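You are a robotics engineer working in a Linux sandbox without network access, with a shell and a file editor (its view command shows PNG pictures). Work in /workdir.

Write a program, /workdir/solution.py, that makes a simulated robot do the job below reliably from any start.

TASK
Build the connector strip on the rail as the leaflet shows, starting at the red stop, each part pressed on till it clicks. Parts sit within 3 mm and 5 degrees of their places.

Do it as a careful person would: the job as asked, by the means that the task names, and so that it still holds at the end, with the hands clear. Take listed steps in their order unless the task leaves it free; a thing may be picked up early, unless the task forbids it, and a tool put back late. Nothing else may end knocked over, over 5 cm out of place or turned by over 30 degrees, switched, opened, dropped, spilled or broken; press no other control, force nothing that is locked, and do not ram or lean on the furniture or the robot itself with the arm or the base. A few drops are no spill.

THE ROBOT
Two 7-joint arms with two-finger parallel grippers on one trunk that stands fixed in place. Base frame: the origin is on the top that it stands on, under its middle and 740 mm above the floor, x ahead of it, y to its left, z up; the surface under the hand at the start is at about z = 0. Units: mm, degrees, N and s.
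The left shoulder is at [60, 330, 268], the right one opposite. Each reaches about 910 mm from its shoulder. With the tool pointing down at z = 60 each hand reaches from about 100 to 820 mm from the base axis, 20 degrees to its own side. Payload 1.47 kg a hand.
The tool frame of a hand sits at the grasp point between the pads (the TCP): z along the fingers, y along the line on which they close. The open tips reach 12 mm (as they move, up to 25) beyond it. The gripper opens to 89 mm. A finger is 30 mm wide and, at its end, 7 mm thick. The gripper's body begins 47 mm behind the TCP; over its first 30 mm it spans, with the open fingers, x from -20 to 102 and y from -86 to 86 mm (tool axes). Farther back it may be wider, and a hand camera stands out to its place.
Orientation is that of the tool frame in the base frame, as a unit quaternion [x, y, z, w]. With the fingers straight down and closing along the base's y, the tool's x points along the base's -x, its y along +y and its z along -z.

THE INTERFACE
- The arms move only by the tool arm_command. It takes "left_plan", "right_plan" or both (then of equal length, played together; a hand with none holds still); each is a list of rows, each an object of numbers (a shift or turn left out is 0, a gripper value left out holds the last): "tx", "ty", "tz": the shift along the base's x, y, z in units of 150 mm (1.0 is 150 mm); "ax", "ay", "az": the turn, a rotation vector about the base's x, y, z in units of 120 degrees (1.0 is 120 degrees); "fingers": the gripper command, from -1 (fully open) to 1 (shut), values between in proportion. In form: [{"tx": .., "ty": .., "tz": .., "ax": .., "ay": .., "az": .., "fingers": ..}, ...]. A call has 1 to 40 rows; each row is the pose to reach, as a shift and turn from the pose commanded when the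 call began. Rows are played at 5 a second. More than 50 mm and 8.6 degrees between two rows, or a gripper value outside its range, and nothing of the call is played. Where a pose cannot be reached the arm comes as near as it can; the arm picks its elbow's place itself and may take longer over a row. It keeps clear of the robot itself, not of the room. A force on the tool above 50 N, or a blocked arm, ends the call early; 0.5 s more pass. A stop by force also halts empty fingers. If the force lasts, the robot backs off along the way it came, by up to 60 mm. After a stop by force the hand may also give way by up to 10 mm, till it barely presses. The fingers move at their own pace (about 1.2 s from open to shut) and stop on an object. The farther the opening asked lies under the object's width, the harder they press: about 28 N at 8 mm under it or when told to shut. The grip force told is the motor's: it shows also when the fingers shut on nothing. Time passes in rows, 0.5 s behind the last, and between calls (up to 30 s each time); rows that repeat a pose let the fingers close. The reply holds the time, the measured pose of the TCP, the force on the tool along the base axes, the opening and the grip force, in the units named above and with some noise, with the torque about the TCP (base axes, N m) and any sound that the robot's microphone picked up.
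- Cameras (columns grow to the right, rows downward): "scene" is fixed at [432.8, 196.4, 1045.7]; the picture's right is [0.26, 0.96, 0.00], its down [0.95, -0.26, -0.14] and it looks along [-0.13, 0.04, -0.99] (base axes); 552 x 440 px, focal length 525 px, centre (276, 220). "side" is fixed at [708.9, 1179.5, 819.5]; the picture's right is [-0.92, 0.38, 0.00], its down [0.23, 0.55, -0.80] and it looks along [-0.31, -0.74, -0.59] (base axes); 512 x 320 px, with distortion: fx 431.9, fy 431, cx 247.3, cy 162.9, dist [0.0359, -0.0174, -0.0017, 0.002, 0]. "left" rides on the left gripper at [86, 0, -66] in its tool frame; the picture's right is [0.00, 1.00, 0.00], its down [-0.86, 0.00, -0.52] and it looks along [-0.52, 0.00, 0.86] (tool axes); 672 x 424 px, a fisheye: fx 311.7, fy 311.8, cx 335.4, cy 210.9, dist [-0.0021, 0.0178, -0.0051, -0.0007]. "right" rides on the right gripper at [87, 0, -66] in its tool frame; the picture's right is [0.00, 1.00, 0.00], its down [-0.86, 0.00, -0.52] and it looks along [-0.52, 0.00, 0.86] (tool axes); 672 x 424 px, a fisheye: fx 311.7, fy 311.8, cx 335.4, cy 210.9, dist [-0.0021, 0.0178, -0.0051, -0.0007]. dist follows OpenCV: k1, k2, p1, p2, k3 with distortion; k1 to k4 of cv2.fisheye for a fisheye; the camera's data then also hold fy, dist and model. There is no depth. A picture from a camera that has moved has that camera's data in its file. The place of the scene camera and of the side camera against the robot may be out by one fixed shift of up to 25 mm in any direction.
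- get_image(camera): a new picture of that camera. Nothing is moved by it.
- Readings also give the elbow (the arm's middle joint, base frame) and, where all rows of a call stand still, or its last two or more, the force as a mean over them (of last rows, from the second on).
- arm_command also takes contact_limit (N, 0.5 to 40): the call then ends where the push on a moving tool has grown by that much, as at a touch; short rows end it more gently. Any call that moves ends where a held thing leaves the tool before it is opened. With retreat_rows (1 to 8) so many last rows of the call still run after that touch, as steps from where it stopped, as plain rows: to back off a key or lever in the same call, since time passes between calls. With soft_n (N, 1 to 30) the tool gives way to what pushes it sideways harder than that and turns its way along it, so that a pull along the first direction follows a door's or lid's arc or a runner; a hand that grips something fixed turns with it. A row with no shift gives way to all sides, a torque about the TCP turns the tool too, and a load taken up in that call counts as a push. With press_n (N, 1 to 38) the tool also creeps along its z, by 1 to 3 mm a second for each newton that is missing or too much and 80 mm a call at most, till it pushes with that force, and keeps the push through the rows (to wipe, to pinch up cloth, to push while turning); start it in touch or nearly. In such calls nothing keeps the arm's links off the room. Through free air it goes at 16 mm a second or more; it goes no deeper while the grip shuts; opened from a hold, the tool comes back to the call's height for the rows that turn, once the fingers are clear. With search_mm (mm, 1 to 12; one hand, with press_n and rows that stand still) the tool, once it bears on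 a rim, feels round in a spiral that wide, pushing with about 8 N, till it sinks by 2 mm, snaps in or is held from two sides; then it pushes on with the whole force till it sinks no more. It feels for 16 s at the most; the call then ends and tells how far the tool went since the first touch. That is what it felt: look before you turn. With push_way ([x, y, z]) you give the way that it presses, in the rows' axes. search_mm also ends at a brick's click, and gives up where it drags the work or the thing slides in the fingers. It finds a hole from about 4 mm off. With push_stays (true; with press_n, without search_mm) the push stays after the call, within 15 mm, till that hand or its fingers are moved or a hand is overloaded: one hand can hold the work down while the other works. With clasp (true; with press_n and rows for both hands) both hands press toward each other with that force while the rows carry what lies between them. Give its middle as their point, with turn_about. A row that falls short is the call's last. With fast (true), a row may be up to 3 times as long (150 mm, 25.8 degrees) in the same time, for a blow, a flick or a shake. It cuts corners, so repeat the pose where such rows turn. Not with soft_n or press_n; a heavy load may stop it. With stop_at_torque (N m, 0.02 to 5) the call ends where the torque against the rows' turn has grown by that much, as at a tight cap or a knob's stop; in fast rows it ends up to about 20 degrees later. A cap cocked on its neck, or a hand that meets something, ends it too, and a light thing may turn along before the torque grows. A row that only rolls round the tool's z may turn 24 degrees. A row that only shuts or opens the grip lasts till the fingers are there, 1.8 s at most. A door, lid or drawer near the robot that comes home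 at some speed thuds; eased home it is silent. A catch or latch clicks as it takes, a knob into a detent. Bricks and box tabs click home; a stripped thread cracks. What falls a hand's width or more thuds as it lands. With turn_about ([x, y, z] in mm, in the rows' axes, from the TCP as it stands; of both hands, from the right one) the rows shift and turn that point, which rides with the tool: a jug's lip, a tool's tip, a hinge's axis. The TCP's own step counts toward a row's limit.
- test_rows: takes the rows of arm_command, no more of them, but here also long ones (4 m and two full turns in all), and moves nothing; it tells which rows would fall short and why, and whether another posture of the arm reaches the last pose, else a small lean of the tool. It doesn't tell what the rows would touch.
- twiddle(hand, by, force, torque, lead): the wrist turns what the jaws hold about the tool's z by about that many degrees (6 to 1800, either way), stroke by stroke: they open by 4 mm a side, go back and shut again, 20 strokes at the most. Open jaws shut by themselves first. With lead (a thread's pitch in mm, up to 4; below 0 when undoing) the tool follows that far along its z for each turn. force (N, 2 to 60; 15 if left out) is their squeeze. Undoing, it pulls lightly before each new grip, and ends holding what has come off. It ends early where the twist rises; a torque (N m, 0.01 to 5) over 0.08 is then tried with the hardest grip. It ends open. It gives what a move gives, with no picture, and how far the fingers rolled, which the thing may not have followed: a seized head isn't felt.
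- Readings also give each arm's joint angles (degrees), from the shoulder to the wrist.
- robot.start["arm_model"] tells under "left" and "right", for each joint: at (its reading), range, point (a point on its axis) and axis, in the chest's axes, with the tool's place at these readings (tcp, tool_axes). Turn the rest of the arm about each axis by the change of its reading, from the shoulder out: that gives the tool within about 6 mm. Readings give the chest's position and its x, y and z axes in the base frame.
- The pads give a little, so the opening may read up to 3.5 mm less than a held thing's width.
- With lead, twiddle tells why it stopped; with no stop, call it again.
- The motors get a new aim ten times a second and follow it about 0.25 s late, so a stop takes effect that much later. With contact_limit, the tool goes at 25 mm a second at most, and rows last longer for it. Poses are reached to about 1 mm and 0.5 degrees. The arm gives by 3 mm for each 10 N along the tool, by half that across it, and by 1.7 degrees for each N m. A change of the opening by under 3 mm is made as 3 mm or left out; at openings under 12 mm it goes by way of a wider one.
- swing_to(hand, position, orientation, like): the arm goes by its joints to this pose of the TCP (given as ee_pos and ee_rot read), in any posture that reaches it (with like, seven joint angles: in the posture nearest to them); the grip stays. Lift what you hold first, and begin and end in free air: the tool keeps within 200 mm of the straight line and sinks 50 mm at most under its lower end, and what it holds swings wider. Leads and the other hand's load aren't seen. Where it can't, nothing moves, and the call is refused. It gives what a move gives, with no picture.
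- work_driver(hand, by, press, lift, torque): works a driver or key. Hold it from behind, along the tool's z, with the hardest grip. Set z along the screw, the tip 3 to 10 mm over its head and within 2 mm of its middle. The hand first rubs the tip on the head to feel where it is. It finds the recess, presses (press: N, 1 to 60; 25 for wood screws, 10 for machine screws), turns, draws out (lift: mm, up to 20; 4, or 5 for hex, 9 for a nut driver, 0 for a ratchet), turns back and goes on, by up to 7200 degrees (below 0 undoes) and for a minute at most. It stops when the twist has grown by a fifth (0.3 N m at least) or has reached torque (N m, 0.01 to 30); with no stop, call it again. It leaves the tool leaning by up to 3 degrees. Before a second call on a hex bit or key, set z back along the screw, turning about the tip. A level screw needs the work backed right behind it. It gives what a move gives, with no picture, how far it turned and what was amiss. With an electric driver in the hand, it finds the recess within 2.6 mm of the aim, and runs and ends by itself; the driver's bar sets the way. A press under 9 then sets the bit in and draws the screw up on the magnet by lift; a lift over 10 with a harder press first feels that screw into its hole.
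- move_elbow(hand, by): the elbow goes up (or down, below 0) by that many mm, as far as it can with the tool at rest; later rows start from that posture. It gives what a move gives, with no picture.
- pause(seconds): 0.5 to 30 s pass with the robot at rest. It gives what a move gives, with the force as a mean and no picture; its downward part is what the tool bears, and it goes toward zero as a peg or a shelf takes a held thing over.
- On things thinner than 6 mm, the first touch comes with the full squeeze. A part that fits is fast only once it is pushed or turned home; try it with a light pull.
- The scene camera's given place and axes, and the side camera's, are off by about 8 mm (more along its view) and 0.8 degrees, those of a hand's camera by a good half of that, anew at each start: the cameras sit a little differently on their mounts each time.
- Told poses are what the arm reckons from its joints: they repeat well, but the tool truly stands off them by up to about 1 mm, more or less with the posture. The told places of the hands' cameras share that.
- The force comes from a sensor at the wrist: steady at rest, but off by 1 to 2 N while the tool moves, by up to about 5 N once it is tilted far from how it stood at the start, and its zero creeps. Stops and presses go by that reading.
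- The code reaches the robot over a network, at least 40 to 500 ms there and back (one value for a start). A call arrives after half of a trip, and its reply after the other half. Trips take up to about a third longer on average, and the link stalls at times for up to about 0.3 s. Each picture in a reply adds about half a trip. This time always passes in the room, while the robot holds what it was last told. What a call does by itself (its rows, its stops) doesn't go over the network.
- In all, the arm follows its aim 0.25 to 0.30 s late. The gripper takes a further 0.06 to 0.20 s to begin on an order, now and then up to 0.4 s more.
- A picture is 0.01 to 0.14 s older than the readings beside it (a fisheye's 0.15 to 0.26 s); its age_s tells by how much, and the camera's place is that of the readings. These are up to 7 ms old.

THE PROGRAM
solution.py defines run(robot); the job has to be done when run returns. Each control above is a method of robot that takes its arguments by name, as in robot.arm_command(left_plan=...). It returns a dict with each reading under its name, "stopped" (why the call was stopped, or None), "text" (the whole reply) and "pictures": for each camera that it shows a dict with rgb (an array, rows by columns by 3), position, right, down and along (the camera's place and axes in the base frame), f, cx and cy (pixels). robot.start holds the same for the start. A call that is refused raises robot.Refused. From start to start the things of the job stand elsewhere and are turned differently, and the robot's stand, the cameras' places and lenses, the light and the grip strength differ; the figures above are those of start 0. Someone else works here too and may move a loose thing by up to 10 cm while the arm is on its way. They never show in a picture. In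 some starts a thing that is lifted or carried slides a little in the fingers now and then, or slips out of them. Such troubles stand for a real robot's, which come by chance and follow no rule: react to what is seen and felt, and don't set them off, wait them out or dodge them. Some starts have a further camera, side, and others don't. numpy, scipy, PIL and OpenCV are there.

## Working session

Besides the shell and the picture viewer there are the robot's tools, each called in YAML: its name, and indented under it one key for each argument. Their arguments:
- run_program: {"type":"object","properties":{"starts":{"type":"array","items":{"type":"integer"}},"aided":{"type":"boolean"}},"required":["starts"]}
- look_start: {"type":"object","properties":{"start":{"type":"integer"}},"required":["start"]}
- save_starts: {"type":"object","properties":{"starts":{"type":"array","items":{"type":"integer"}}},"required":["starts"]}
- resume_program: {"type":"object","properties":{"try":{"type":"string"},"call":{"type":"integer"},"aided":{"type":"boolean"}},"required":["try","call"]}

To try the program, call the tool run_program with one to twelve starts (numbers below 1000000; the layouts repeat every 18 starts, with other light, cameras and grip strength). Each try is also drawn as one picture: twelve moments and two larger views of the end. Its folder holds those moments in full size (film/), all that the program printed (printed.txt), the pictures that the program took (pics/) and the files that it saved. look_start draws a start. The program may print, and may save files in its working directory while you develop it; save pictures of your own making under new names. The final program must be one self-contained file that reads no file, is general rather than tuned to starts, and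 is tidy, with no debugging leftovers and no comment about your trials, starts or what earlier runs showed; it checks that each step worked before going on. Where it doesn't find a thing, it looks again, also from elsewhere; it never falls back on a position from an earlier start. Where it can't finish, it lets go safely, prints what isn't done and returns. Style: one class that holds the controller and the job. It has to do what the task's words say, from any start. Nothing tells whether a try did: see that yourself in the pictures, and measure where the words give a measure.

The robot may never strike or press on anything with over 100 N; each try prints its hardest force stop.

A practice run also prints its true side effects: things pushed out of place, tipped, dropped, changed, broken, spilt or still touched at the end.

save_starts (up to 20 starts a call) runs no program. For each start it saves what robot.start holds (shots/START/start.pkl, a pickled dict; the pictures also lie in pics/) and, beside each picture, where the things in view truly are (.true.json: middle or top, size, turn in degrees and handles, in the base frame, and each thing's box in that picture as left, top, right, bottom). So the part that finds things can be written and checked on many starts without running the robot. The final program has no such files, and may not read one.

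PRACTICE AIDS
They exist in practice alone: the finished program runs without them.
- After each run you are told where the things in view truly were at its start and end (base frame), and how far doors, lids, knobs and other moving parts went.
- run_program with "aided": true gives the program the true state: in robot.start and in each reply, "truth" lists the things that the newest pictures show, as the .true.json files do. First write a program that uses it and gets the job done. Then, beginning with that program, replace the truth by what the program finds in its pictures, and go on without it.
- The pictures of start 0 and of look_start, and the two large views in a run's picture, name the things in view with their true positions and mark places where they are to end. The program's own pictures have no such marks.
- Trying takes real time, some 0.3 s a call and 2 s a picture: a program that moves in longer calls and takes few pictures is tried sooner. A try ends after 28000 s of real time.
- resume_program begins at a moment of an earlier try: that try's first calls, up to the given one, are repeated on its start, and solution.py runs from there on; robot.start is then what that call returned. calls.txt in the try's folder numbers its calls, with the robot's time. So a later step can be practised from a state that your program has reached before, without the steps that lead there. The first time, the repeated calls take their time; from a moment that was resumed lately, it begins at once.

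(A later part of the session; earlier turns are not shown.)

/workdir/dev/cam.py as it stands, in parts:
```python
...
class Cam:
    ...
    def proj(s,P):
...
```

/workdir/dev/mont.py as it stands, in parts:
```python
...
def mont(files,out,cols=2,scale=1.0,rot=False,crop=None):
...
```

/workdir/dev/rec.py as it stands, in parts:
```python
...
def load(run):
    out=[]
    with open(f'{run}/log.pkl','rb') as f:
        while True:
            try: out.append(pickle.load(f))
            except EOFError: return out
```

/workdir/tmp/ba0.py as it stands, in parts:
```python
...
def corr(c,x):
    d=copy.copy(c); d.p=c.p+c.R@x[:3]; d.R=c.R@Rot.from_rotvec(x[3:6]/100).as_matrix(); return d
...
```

View /workdir/tmp/a.png

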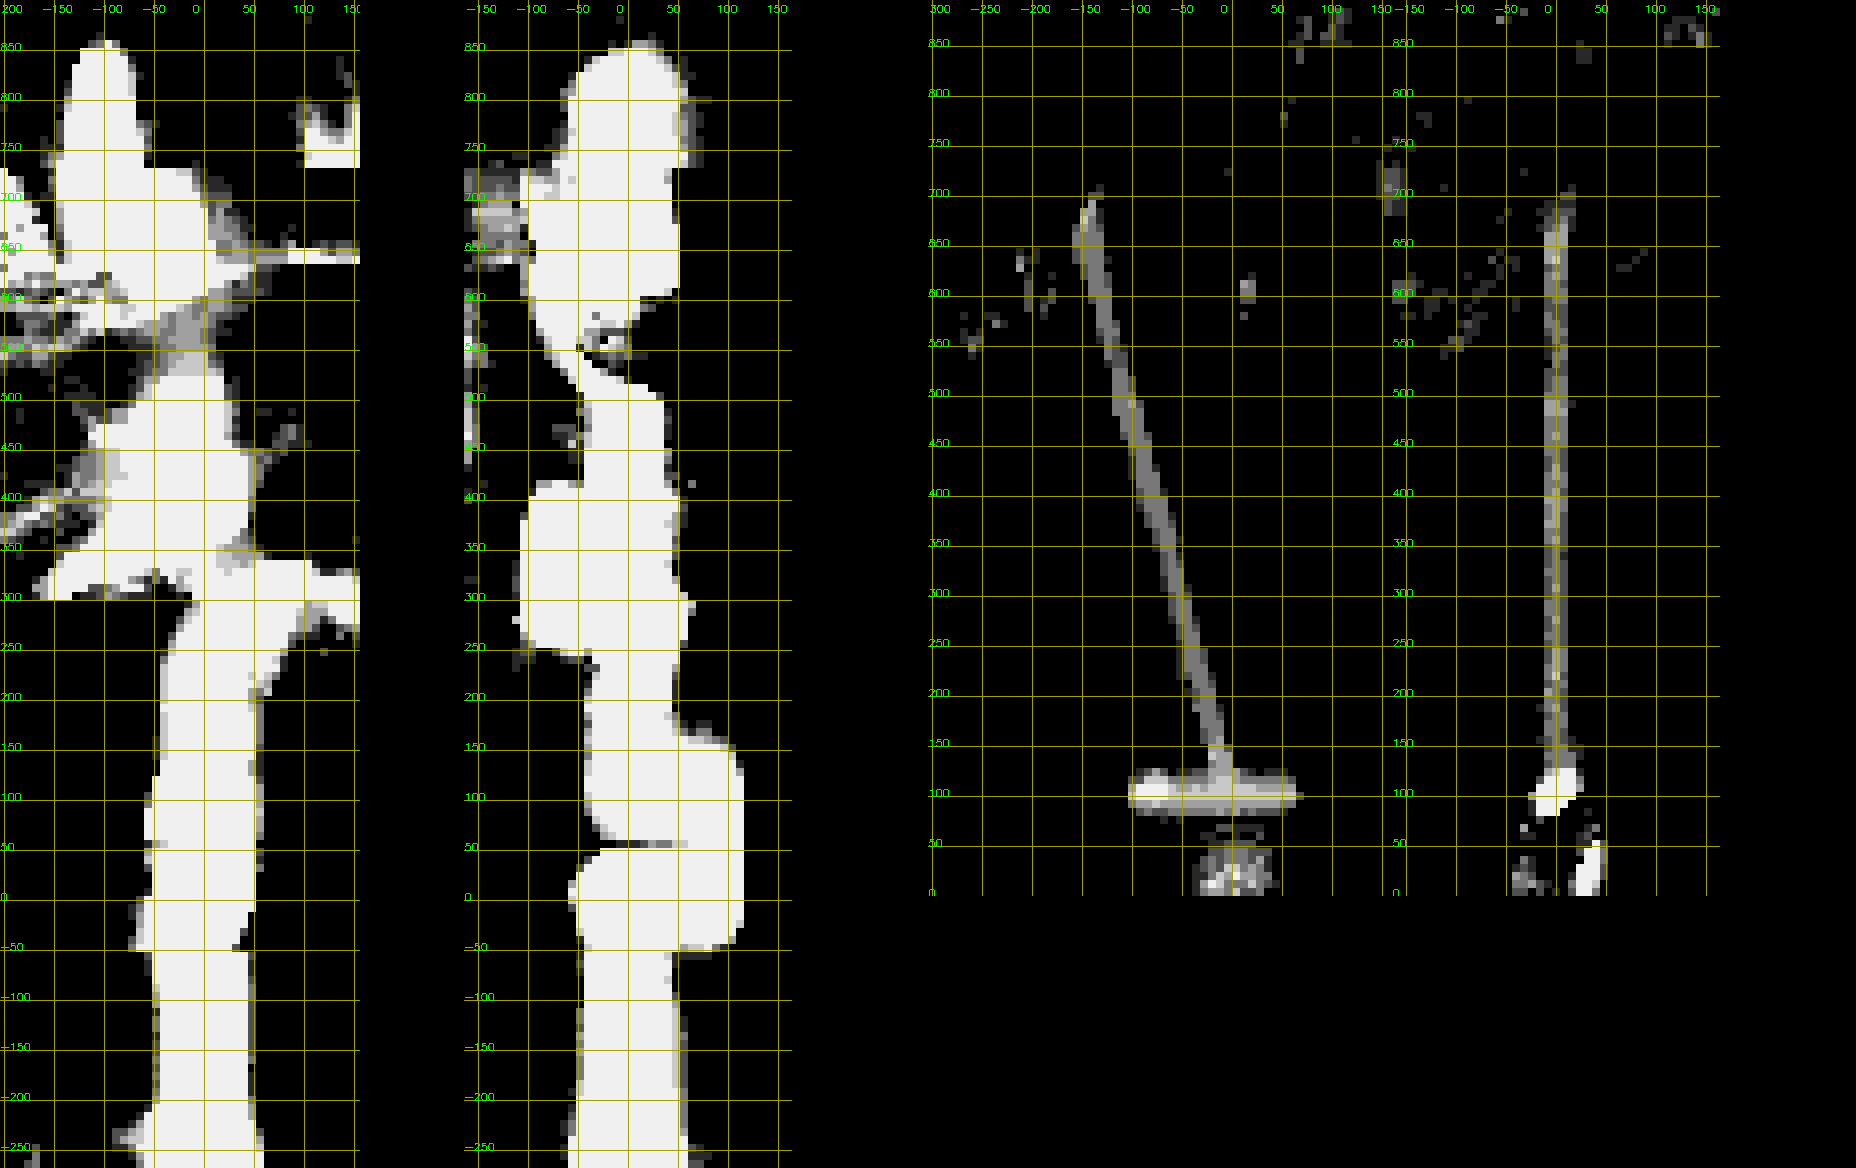

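```bash
cd /workdir; ls; ls dev tmp runs; cat dev/cam.py dev/kin.py dev/rec.py
```

```text
dev
pics
runs
shots
solution.py
start0
tmp
dev:
__pycache__
cam.py
ex.py
kin.py
mont.py
rec.py

runs:
002_start14
003_start1
004_start1
005_start1
006_start1

tmp:
a.png
b.png
ba0.py
c.png
carve.py
k0.py
lf.py
m1.py
m2.py
ov.py
room.py
sc0.png
sc1.png
sc2.png
tr.py
u0right.png
u14left.png
u14right.png
u1left.png
x1left.npy
import numpy as np, cv2, json
class Cam:
    def __init__(s,d,rgb=None):
        s.p=np.array(d['position'],float); R=np.column_stack([d['right'],d['down'],d['along']]).astype(float)
        u,_,v=np.linalg.svd(R); s.R=u@v
        s.fx=d['f']; s.fy=d.get('fy',d['f']); s.cx=d['cx']; s.cy=d['cy']; s.k=np.array(d.get('dist',[0]*5),float); s.model=d.get('model','pin')
        s.rgb=d.get('rgb',rgb)
    @staticmethod
    def load(f):
        f=f[:-4] if f.endswith('.png') else f
        return Cam(json.load(open(f+'.json')),cv2.imread(f+'.png')[:,:,::-1].copy())
    def proj(s,P):
        q=(np.asarray(P,float)-s.p)@s.R
        if s.model=='fisheye':
            r=np.hypot(q[...,0],q[...,1])+1e-12; t=np.arctan2(r,q[...,2]); t2=t*t;k=s.k
            m=t*(1+t2*(k[0]+t2*(k[1]+t2*(k[2]+t2*k[3]))))/r
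            x,y=q[...,0]*m,q[...,1]*m
        else:
            x,y=q[...,0]/q[...,2],q[...,1]/q[...,2]; k=s.k; r2=x*x+y*y; g=1+r2*(k[0]+r2*(k[1]+r2*k[4]))
            x,y=x*g+2*k[2]*x*y+k[3]*(r2+2*x*x),y*g+k[2]*(r2+2*y*y)+2*k[3]*x*y
        return np.stack([s.cx+s.fx*x,s.cy+s.fy*y],-1)
    def ray(s,uv):
        uv=np.asarray(uv,float); x=(uv[...,0]-s.cx)/s.fx; y=(uv[...,1]-s.cy)/s.fy
        if s.model=='fisheye':
            td=np.hypot(x,y)+1e-12; t=td.copy();k=s.k
            for _ in range(8):
                t2=t*t; t=td/(1+t2*(k[0]+t2*(k[1]+t2*(k[2]+t2*k[3]))))
            q=np.stack([x/td*np.sin(t),y/td*np.sin(t),np.cos(t)],-1)
        else:
            q=np.stack([x,y,np.ones_like(x)],-1); q/=np.linalg.norm(q,axis=-1,keepdims=True)
        return q@s.R.T
    def hit(s,uv,z):
        d=s.ray(uv); return s.p+d*((z-s.p[2])/d[...,2])[...,None]
    def ortho(s,o,ex,ey,w,h,res):
        """image of plane centred at o; columns along ex, rows along ey"""
        a=(np.arange(int(w/res))+.5)*res-w/2; b=(np.arange(int(h/res))+.5)*res-h/2
        P=np.array(o,float)+a[None,:,None]*np.array(ex,float)+b[:,None,None]*np.array(ey,float)
        uv=s.proj(P).astype(np.float32)
        return cv2.remap(s.rgb,uv[...,0],uv[...,1],cv2.INTER_CUBIC)
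def grid(im,res,step=5,lab=10):
    im=im.copy(); H,W=im.shape[:2]; ov=im.copy()
    for ax,N in((0,W),(1,H)):
        n=int(N*res/2/step)
        for i in range(-n,n+1):
            c=int(round(N/2+i*step/res-.5))
            if ax==0: cv2.line(ov,(c,0),(c,H),(255,255,0),1)
            else: cv2.line(ov,(0,c),(W,c),(255,255,0),1)
    im=cv2.addWeighted(im,.75,ov,.25,0)
    for ax,N in((0,W),(1,H)):
        n=int(N*res/2/lab)
        for i in range(-n,n+1):
            c=int(round(N/2+i*lab/res-.5))
            cv2.putText(im,str(i*lab),(c-8,10) if ax==0 else (0,c+4),0,.38,(255,255,255),1)
    return im
import numpy as np
from scipy.spatial.transform import Rotation as Rot
def rodr(axis,ang):
    K=np.array([[0,-axis[2],axis[1]],[axis[2],0,-axis[0]],[-axis[1],axis[0],0]])
    return np.eye(3)+np.sin(ang)[...,None,None]*K+(1-np.cos(ang))[...,None,None]*(K@K)
class Arm:
    def __init__(s,m,chest):
        P=np.array(m['point'],float)+chest;A=np.array(m['axis'],float);A/=np.linalg.norm(A,axis=1)[:,None]
        q=np.radians(m['at']);t=np.array(m['tcp'])+chest;T=np.array(m['tool_axes']).T
        for j in range(7):
            R=rodr(A[j],-q[j]); t=R@(t-P[j])+P[j];T=R@T
            P[j+1:]=(P[j+1:]-P[j])@R.T+P[j];A[j+1:]=A[j+1:]@R.T
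        s.P,s.A,s.t,s.T=P,A,t,Rot.from_matrix(T).as_matrix(); s.lim=np.radians(m['range'])
    def fk(s,q):
        q=np.atleast_2d(q);n=len(q);R=np.tile(np.eye(3),(n,1,1));o=np.zeros((n,3));P=[];A=[]
        for j in range(7):
            p=R@s.P[j]+o;P.append(p);A.append(R@s.A[j])
            R=R@rodr(s.A[j],q[:,j]);o=p-R@s.P[j]
        return R@s.t+o,R@s.T,np.stack(P,1),np.stack(A,1)
    def ik(s,p,R,q,w=np.ones(7),it=30):
        q=np.array(np.atleast_2d(q),float)
        for _ in range(it):
            t,T,P,A=s.fk(q)
            e=np.hstack([(p-t)/300,Rot.from_matrix(R@T.transpose(0,2,1)).as_rotvec()])
            n=np.linalg.norm(e,axis=1)
            if n.max()<1e-5:break
            e*=np.minimum(1,.4/np.maximum(n,1e-9))[:,None]
            J=np.concatenate([np.cross(A,t[:,None]-P)/300,A],2).transpose(0,2,1)*w
            q+=w*(J.transpose(0,2,1)@np.linalg.solve(J@J.transpose(0,2,1)+1e-4*np.eye(6),e[...,None]))[...,0]
        return q,n
    def nominal(s,p,R,j3=0):
        az=np.arctan2(*(np.array(p)-246*R[:,2]-s.P[0])[1::-1])*s.A[0,2]
        q0=np.array([[az,0,np.radians(j3),1.5,0,1.5,a] for a in np.radians([-120,0,120])])
        q,n=s.ik(np.array(p,float),R,q0,np.array([1,1,0,1,1,1,1.]),60)
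        q[:,[0,4,6]]=(q[:,[0,4,6]]+np.pi)%(2*np.pi)-np.pi
        ok=(n<1e-3)&(q>s.lim[:,0]).all(1)&(q<s.lim[:,1]).all(1)
        if not ok.any(): return None
        q=q[ok]; return q[np.argmin(abs(q[:,4]))]
import pickle,time
class Rec:
    """logs every call and reply (without pixels) to log.pkl"""
    def __init__(s,robot):
        s._r=robot; s.Refused=robot.Refused; s.start=robot.start; s._f=open('log.pkl','wb'); s._n=0; s._put('start',{},robot.start)
    def _put(s,name,kw,r):
        if isinstance(r,dict):
            r=dict(r); r['pictures']={c:{k:v for k,v in p.items() if k!='rgb'} for c,p in r.get('pictures',{}).items()}
        pickle.dump((s._n,name,kw,r,time.time()),s._f); s._f.flush()
    def __getattr__(s,name):
        def call(**kw):
            s._n+=1
            try: r=getattr(s._r,name)(**kw)
            except s.Refused as e:
                s._put(name,kw,str(e)); raise
            s._put(name,kw,r); return r
        return call
def load(run):
    out=[]
    with open(f'{run}/log.pkl','rb') as f:
        while True:
            try: out.append(pickle.load(f))
            except EOFError: return out
```

```bash
cd /workdir; cat dev/ex.py dev/mont.py tmp/tr.py tmp/ba0.py; cat solution.py; ls start0/pics shots/1 shots/1/pics
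```

```text
import numpy as np, time
from kin import Arm
from rec import Rec
from scipy.spatial.transform import Rotation as Rot
def frame(z, y):
    z=np.array(z,float); z/=np.linalg.norm(z); y=np.array(y,float); y-=z*(y@z); y/=np.linalg.norm(y)
    return np.column_stack([np.cross(y,z),y,z])
def down(yaw=0,tilt=0):
    """camera on the side opposite to heading yaw; tilt>0 raises the camera (fingers point to the camera side)"""
    R=Rot.from_euler('z',yaw,degrees=True).as_matrix()@np.diag([-1.,1,-1])
    return R@Rot.from_euler('y',tilt,degrees=True).as_matrix()
class Ex:
    def __init__(s,robot):
        s.r=Rec(robot); s.last=robot.start; s.cmd={}; s.arm={h:Arm(robot.start['arm_model'][h],np.array(robot.start['chest position'])) for h in('left','right')}
        for h in('left','right'): s.sync(h)
    def pose(s,h):
        return np.array(s.last[h+'_ee_pos'],float),Rot.from_quat(s.last[h+'_ee_rot']).as_matrix()
    def sync(s,h): s.cmd[h]=s.pose(h)
    def rows(s,h,p,R,step=45,ang=8,f=None,hold=0):
        p0,R0=s.cmd[h]; d=np.array(p,float)-p0; rv=Rot.from_matrix(R@R0.T).as_rotvec(degrees=True)
        n=max(1,int(np.ceil(max(np.linalg.norm(d)/step,np.linalg.norm(rv)/ang))))
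        rows=[]
        for i in list(range(1,n+1))+[n]*hold:
            a=d*i/n/150; b=rv*i/n/120
            r=dict(tx=a[0],ty=a[1],tz=a[2],ax=b[0],ay=b[1],az=b[2])
            if f is not None: r['fingers']=f
            rows.append({k:float(v) for k,v in r.items()})
        return rows
    def go(s,h,p,R=None,step=45,f=None,hold=0,quiet=False,**kw):
        if R is None: R=s.cmd[h][1]
        rows=s.rows(h,p,R,step=step,f=f,hold=hold)
        s.last=s.r.arm_command(**{h+'_plan':rows},**kw)
        if s.last['stopped'] or 'out of reach' in s.last['text'] or kw: s.sync(h)
        else: s.cmd[h]=(np.array(p,float),R)
        q,Q=s.pose(h)
        if not quiet: print('go',h,np.round(p,1),'->',q,'ang err %.2f'%np.degrees(Rot.from_matrix(Q@R.T).magnitude()),'F',s.last[h+'_wrist_force'],'T',s.last[h+'_torque'],'op',s.last[h+'_opening'],'t',s.last['time_s'],s.last['stopped'] or '',[l for l in s.last['text'].split('\n') if not l.startswith(('left_','right_','chest','time_s','left joints','right joints'))],'q',s.last[h+'_joint angles'])
        return s.last
    def grip(s,h,mm):
        return s.go(h,*s.cmd[h],f=float(np.clip(1-2*mm/88.8,-1,1)))
    def pic(s,c):
        r=s.r.get_image(camera=c); s.last=r if 'left_ee_pos' in r else s.last
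        return r['pictures'][c]
    def look(s,h,target,dist,yaw,pitch):
        """camera looks at target from dist; pitch = angle of view from straight down, toward heading yaw"""
        R=down(yaw,31.2-pitch)
        al=R@np.array([-.518,0,.855])
        c=np.array(target,float)-al*dist
        p=c-R@np.array([86,0,-66.])
        if s.to(h,p,R): return s.pic(h)

    def swing(s,h,p,R):
        q=s.arm[h].nominal(p,R)
        try: s.last=s.r.swing_to(hand=h,position=[float(x) for x in p],orientation=[float(x) for x in Rot.from_matrix(R).as_quat()],like=[float(x) for x in np.degrees(q)])
        except s.r.Refused as e: print('refused',e); return False
        s.sync(h); print('swing',np.round(p),s.last[h+'_ee_pos'],np.degrees(q).round(1),s.last[h+'_joint angles'],s.last['time_s'],[l for l in s.last['text'].split('\n') if not l.startswith(('left_','right_','chest','time_s','left joints','right joints'))]); return True
    def to(s,h,p,R,z=170):
        p=np.array(p,float); q=s.arm[h].nominal(p,R); up=np.array([p[0],p[1],max(z,p[2])]); q2=s.arm[h].nominal(up,R)
        if q is None or q2 is None or max(abs(q[6]),abs(q2[6]))>np.radians(160): print('skip',p,q); return False
        c=s.cmd[h][0]
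        if c[2]<z-1: s.go(h,[c[0],c[1],z],quiet=True)
        if not s.swing(h,up,R): return False
        s.go(h,p,R,hold=2); return True
import cv2,numpy as np,sys
def mont(files,out,cols=2,scale=1.0,rot=False,crop=None):
    ims=[]
    for f in files:
        im=cv2.imread(f) if isinstance(f,str) else f
        if crop: im=im[crop[1]:crop[3],crop[0]:crop[2]]
        if rot: im=im[::-1,::-1].copy()
        im=cv2.resize(im,None,fx=scale,fy=scale,interpolation=cv2.INTER_CUBIC if scale>1 else cv2.INTER_AREA)
        if isinstance(f,str): cv2.putText(im,f.split('/')[-1][:-4],(3,14),0,.5,(0,255,255),1)
        ims.append(im)
    H=max(i.shape[0] for i in ims);W=max(i.shape[1] for i in ims)
    ims=[cv2.copyMakeBorder(i,0,H-i.shape[0],0,W-i.shape[1],0) for i in ims]
    while len(ims)%cols: ims.append(np.zeros_like(ims[0]))
    cv2.imwrite(out,np.vstack([np.hstack(ims[i:i+cols]) for i in range(0,len(ims),cols)]))
import json,glob,pickle,sys
def truth(i):
    T={}
    for f in glob.glob(f'/workdir/shots/{i}/pics/*.true.json'):
        for t in json.load(open(f))['things']:
            T[(t['name'],tuple(t['centre']))]=t
    return list(T.values())
if __name__=='__main__':
  for i in range(18):
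    s=pickle.load(open(f'shots/{i}/start.pkl','rb'))
    print('==',i,list(s['pictures']),s['left_ee_pos'],s['right_ee_pos'],s['chest position'],s['arm_model']['left']['point'][0])
    for t in sorted(truth(i),key=lambda t:t['name']):
        print('  ',t['name'],[int(x) for x in t['centre']],[int(x) for x in t['size']],t['yaw'],t['tilt'],{k:v for k,v in t.items() if k not in('name','centre','size','yaw','tilt','box','foot_top_z')} or '')
import sys,pickle; sys.path[:0]=['dev','tmp']
from cam import *; from mont import *
from scipy.optimize import least_squares
from scipy.spatial.transform import Rotation as Rot
import copy
np.set_printoptions(precision=2,suppress=True,linewidth=150)
fs=['runs/006_start1/pics/%03d_left'%i for i in(7,12,17,21,26)]+['runs/003_start1/pics/%03d_left'%i for i in(15,17,19,29)]
C=[Cam.load(f) for f in fs]
def corr(c,x):
    d=copy.copy(c); d.p=c.p+c.R@x[:3]; d.R=c.R@Rot.from_rotvec(x[3:6]/100).as_matrix(); return d
def blob(c,P,win=20):
    im=c.ortho(P,[1,0,0],[0,1,0],win,win,.2).astype(np.float32).mean(2)
    t=np.zeros((61,61),np.float32); yy,xx=np.mgrid[-30:31,-30:31]*.2; r=np.hypot(xx,yy); t[(r<4.5)]=1; t[((abs(xx)<.5)|(abs(yy)<.5))&(r<2.8)]=0.2; t=cv2.GaussianBlur(t,(0,0),2); t-=t.mean()
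    m=cv2.matchTemplate(im,t,cv2.TM_CCOEFF_NORMED); i,j=np.unravel_index(m.argmax(),m.shape)
    if m.max()<.6 or min(i,j)==0 or max(i,j)==m.shape[0]-1: return None
    sp=lambda a,b,c:.5*(a-c)/(a-2*b+c)
    return c.proj(np.array(P)+[(j+sp(*m[i,j-1:j+2])+30.5)*.2-win/2,(i+sp(*m[i-1:i+2,j])+30.5)*.2-win/2,0])
if __name__=='__main__':
    c=C[5]; P=c.hit(np.array([[265,189],[597,181],[262,296],[601,292]])/1.4,5); print(P)
    x=np.zeros(6)
    for it in range(3):
        obs=[(i,j,blob(corr(c,x),p,32 if it==0 else 20)) for i,c in enumerate(C) for j,p in enumerate(P)]; obs=[o for o in obs if o[2] is not None]
        def f(v): 
            return np.concatenate([corr(C[i],v).proj(v[6:].reshape(4,3)[j])-u for i,j,u in obs])
        r=least_squares(f,np.r_[x,P.ravel()],loss='soft_l1'); x=r.x[:6];P=r.x[6:].reshape(4,3)
        print(len(obs),x,np.sqrt(np.mean(r.fun**2)));
    print(P, np.linalg.norm(P[0]-P[1]),np.linalg.norm(P[0]-P[2]),P.mean(0))
    for i in range(len(C)): print(i,np.array([r.fun[2*k:2*k+2] for k,o in enumerate(obs) if o[0]==i]).ravel())
    np.save('tmp/x1left.npy',x)
    o=P.mean(0); c=corr(C[6],x)
    ims=[grid(c.ortho([o[0],o[1],z],[0,-1,0],[-1,0,0],220,90,.125),.125)[:,:,::-1] for z in(P[:,2].mean()-1,19)]
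    mont(ims,'tmp/a.png',1)
import sys; sys.path.insert(0,'/workdir/dev')
from ex import *
def run(robot):
    e=Ex(robot); L='left'; Rr='right'
    e.go(L,[330,9,330])
    e.to(Rr,[330,-520,330],down(60))
    e.look(L,[222,-75,10],230,0,0)
    e.look(L,[222,-75,10],230,60,10)
    e.look(L,[222,-75,10],230,120,10)
    e.look(L,[222,-75,10],230,180,10)
    e.look(L,[222,-40,10],170,180,45)
    e.look(L,[222,-20,20],150,90,60)
    e.look(L,[335,-99,4],150,0,0)
    e.look(L,[335,-99,6],170,103,50)
    e.look(L,[105,3,6],160,180,50)
    e.to(L,[270,230,60],down(90))
    for op in(88.8,70,54,42,34,20,8,0):
        e.go(L,[270,230,32],f=1-2*op/88.8,hold=6,quiet=True)
        r=e.go(L,[270,230,0],contact_limit=3,step=1.,quiet=True)
        r=e.r.pause(seconds=0.5); print(op,r['left_ee_pos'],r['left_wrist_force'],r['left_opening'])
        e.go(L,[270,230,32],quiet=True)
        e.pic(L)
    for p in([222,-75],[222+22,-75],[222,5],[222+40,-75]):
        e.to(L,[*p,75],down(90),z=110)
        r=e.go(L,[*p,20],contact_limit=3,step=1.5)
        r=e.r.pause(seconds=0.5); print(p,r['left_ee_pos'],r['left_wrist_force'],r['left_opening'])
        e.pic(L)
    e.to(L,[300,330,300],down(90))
    e.look(Rr,[293,-215,34],190,90,50)
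    e.look(Rr,[293,-260,34],190,90,0)
    e.look(Rr,[293,-260,34],190,180,20)
    e.look(Rr,[369,-238,4],170,90,0)
    e.look(Rr,[360,-365,4],170,90,0)
    e.look(Rr,[360,-365,4],150,135,30)
shots/1:
pics
start.pkl

shots/1/pics:
000_left.json
000_left.png
000_left.true.json
000_right.json
000_right.png
000_right.true.json
000_scene.json
000_scene.png
000_scene.true.json
000_side.json
000_side.png
000_side.true.json

start0/pics:
000_left.json
000_left.png
000_right.json
000_right.png
000_scene.json
000_scene.png
000_side.json
000_side.png
```

View /workdir/start0/pics/000_scene.png

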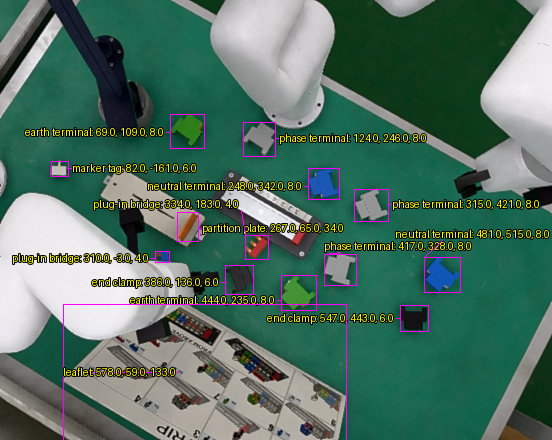

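```bash
cd /workdir; ls runs/003_start1/pics/*.png runs/006_start1/pics/*.png | sed 's#runs/##' | tr '\n' ' '; cat tmp/lf.py | head -30; python -c "
import sys; sys.path[:0]=['dev']
from mont import *
import glob
fs=sorted(glob.glob('runs/006_start1/pics/*_right.png'))
print(fs)
mont(fs[1:7],'tmp/a.png',2,1.0)
"
```

```text
003_start1/pics/000_left.png 003_start1/pics/000_right.png 003_start1/pics/000_scene.png 003_start1/pics/000_side.png 003_start1/pics/005_left.png 003_start1/pics/008_left.png 003_start1/pics/010_left.png 003_start1/pics/012_left.png 003_start1/pics/015_left.png 003_start1/pics/017_left.png 003_start1/pics/019_left.png 003_start1/pics/022_left.png 003_start1/pics/024_left.png 003_start1/pics/026_left.png 003_start1/pics/029_left.png 003_start1/pics/030_scene.png 006_start1/pics/000_left.png 006_start1/pics/000_right.png 006_start1/pics/000_scene.png 006_start1/pics/000_side.png 006_start1/pics/007_left.png 006_start1/pics/012_left.png 006_start1/pics/017_left.png 006_start1/pics/021_left.png 006_start1/pics/026_left.png 006_start1/pics/031_left.png 006_start1/pics/036_left.png 006_start1/pics/041_left.png 006_start1/pics/046_left.png 006_start1/pics/056_left.png 006_start1/pics/062_left.png 006_start1/pics/068_left.png 006_start1/pics/074_left.png 006_start1/pics/080_left.png 006_start1/pics/086_left.png 006_start1/pics/092_left.png 006_start1/pics/098_left.png 006_start1/pics/106_left.png 006_start1/pics/113_left.png 006_start1/pics/120_left.png 006_start1/pics/127_left.png 006_start1/pics/134_right.png 006_start1/pics/138_right.png 006_start1/pics/143_right.png 006_start1/pics/147_right.png 006_start1/pics/152_right.png 006_start1/pics/156_right.png import sys; sys.path[:0]=['dev','tmp']
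from cam import *; from mont import *; from tr import truth
ims=[]
for i in range(18):
    t=[t for t in truth(i) if t['name']=='leaflet'][0]
    a=np.radians(t['yaw']); ex=np.array([np.cos(a),np.sin(a),0]); back=np.array([-np.sin(a),np.cos(a),0])
    lean=np.radians(28)
    up=back*np.sin(lean)+np.array([0,0,np.cos(lean)])
    o=np.array([*t['centre'][:2],0])-back*96+up*70
    best=None
    for c in('left','right'):
        C=Cam.load(f'shots/{i}/pics/000_{c}'); d=np.linalg.norm(C.p-o)
        if best is None or d<best[0]: best=(d,C)
    ims.append(best[1].ortho(o,ex,-up,440,150,.8)[:,:,::-1].copy())
mont(ims,'tmp/a.png',3)
['runs/006_start1/pics/000_right.png', 'runs/006_start1/pics/134_right.png', 'runs/006_start1/pics/138_right.png', 'runs/006_start1/pics/143_right.png', 'runs/006_start1/pics/147_right.png', 'runs/006_start1/pics/152_right.png', 'runs/006_start1/pics/156_right.png']
```

View /workdir/tmp/a.png

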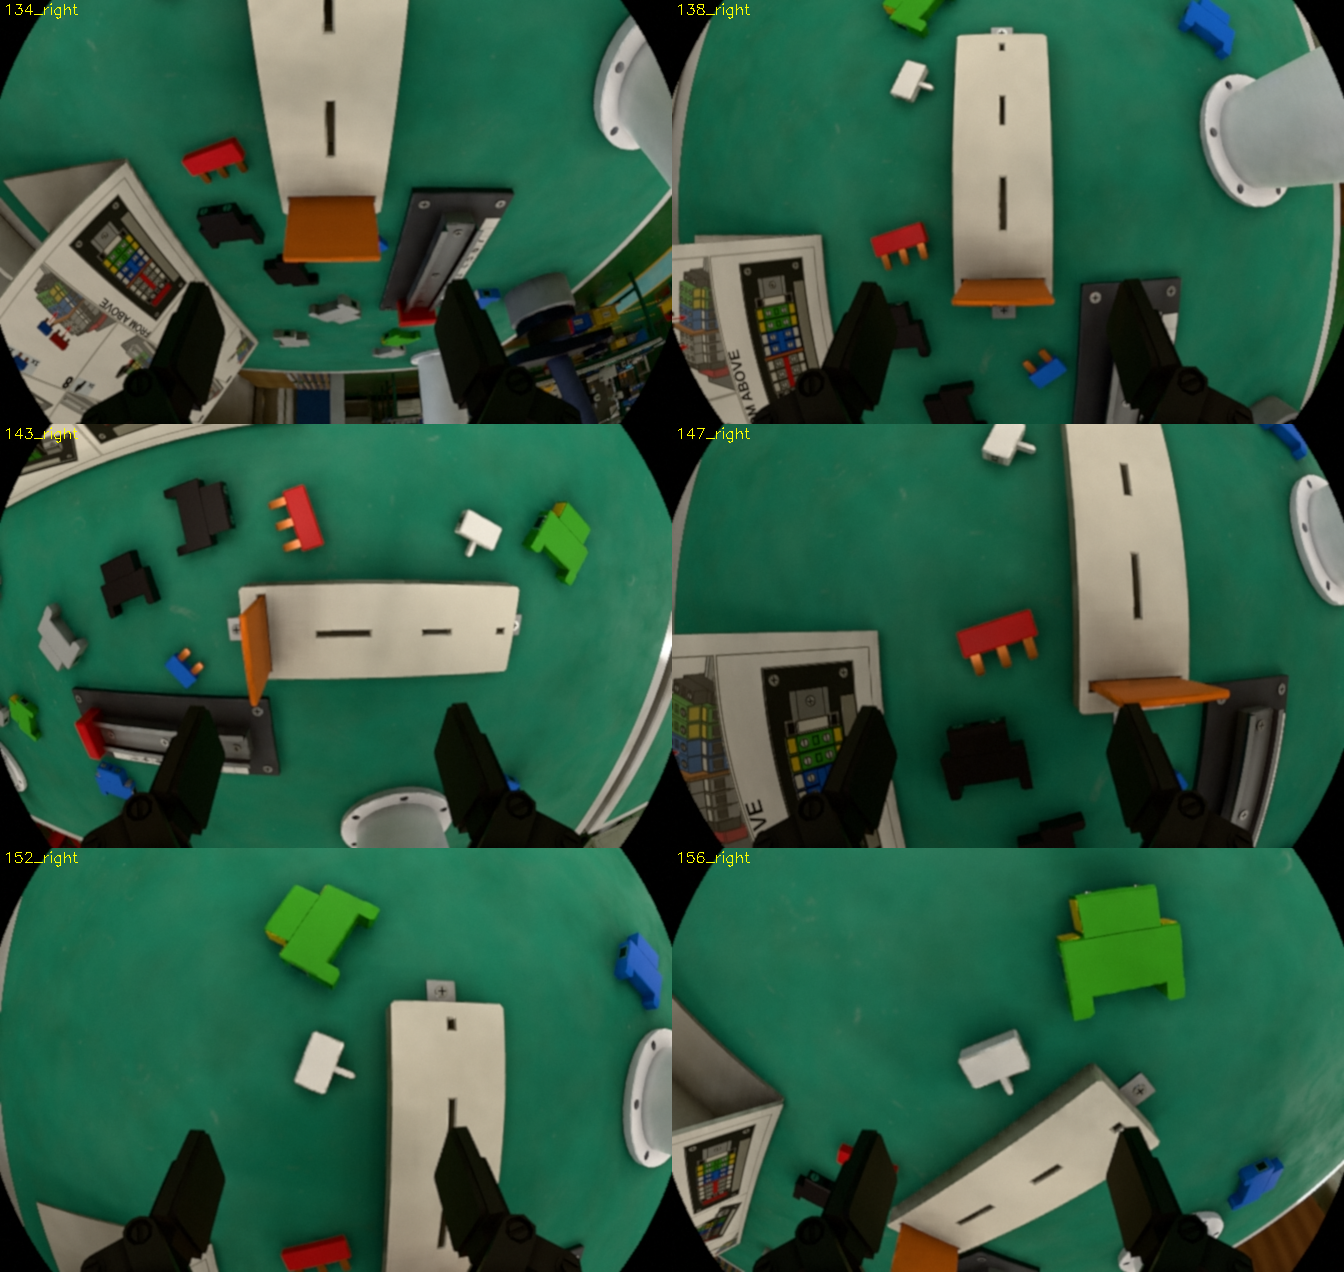

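```bash
cd /workdir; python -c "
import sys; sys.path[:0]=['dev']
from mont import *
mont(['runs/003_start1/pics/%03d_left.png'%i for i in (5,8,10,12,15,17)],'tmp/a.png',2,1.0)
"
```

```text
(no output)
```

View /workdir/tmp/a.png

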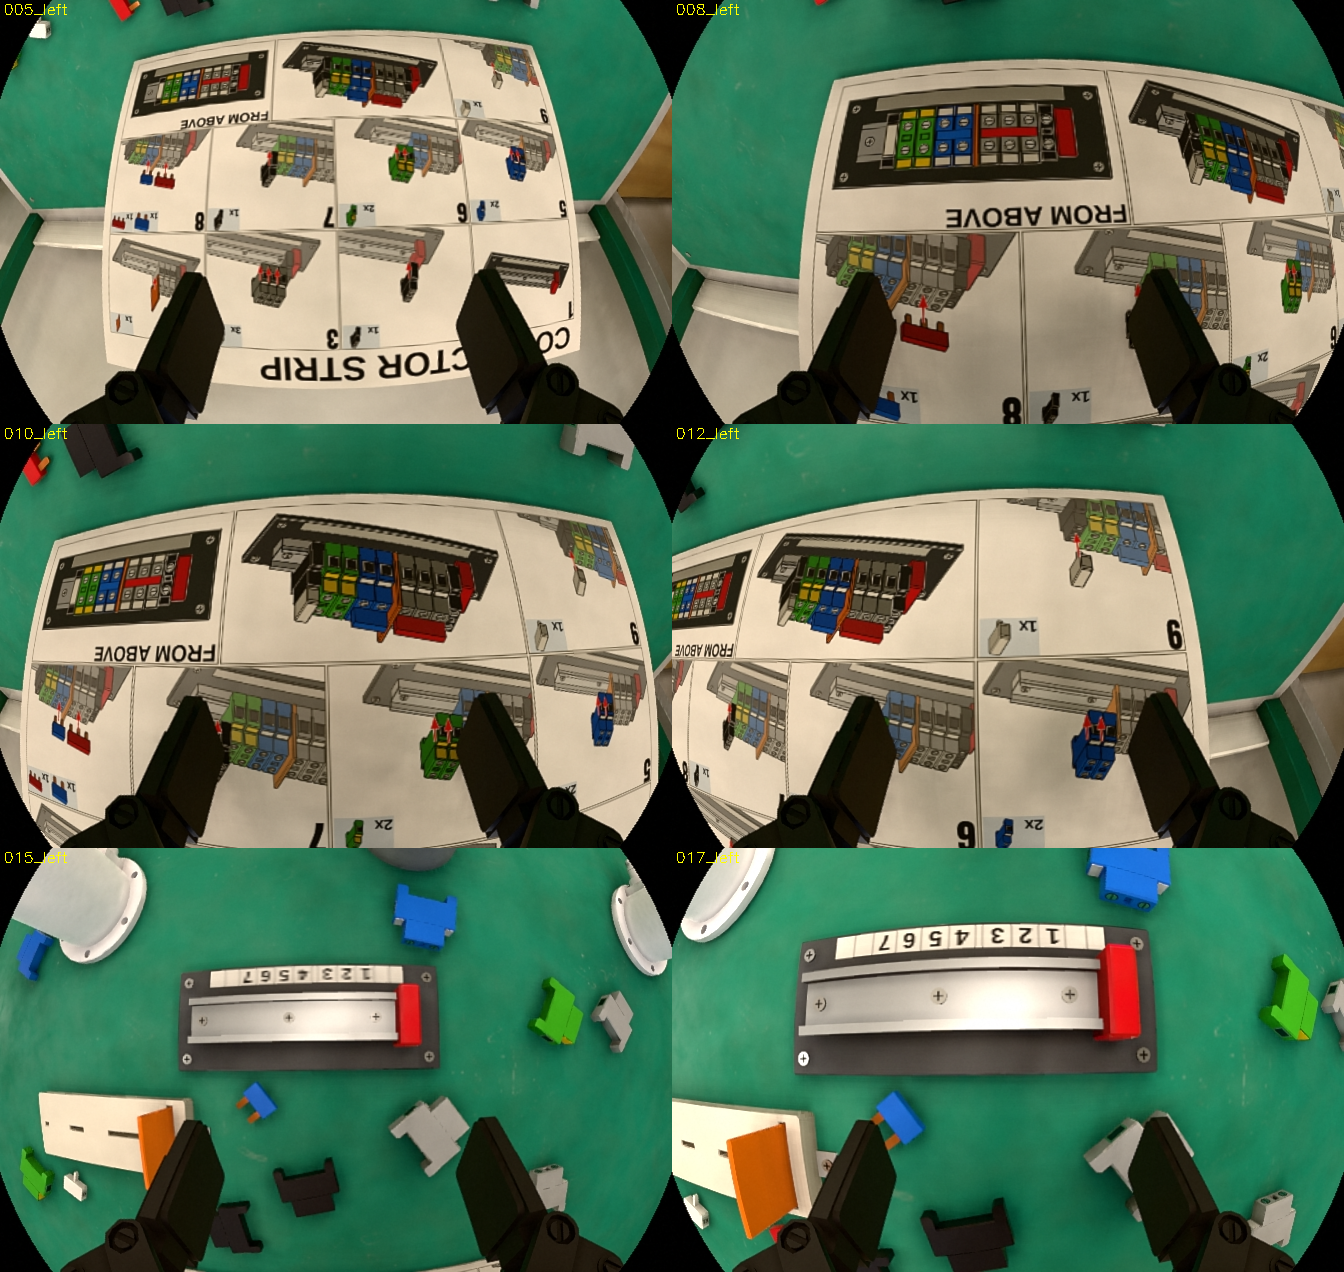

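```bash
cd /workdir; cat > tmp/geo1.py <<'E'
import sys; sys.path[:0]=['dev','tmp']
from ba0 import *
x=np.load('tmp/x1left.npy')
Rr=np.array([[0,1,0],[-1,0,0],[0,0,1.]]); o=np.array([192.2,-100.4,0])
def W(p): return np.array(p,float)@Rr.T+o
def wire(c,boxes,ctr,half,S=4):
    u=c.proj(W(ctr)); x0,y0=int(u[0]-half[0]),int(u[1]-half[1])
    M=np.array([[S,0,-x0*S+(S-1)/2],[0,S,-y0*S+(S-1)/2]],float)
    im=cv2.warpAffine(c.rgb,M,(2*half[0]*S,2*half[1]*S),flags=cv2.INTER_CUBIC)[:,:,::-1].copy()
    for b in boxes:
        V=np.array([[b[i],b[2+j],b[4+k]] for i in(0,1) for j in(0,1) for k in(0,1)],float)
        for a in range(8):
            for d in(1,2,4):
                if not a&d:
                    n=max(3,int(np.linalg.norm(V[a]-V[a|d])/1.5))
                    for q in c.proj(W(np.linspace(V[a],V[a|d],n)))@M[:,:2].T+M[:,2]:
                        cv2.circle(im,(int(round(q[0])),int(round(q[1]))),0,(0,255,255),1)
    return im
if __name__=='__main__':
    B=[(-109,109,-42.5,42.5,0,6),(-70,90,11.5,17.5,22,24),(-70,90,-17.5,-11.5,22,24),(-86,-70,-23,23,6,40)]
    ims=[wire(corr(Cam.load('runs/006_start1/pics/%03d_left'%i),x),B,ctr,(110,70),3) for i,ctr in((31,(-50,0,20)),(31,(60,0,20)),(36,(-20,0,20)),(12,(-50,0,20)))]
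    mont(ims,'tmp/a.png',2)
E
python tmp/geo1.py
```

```text
(no output)
```

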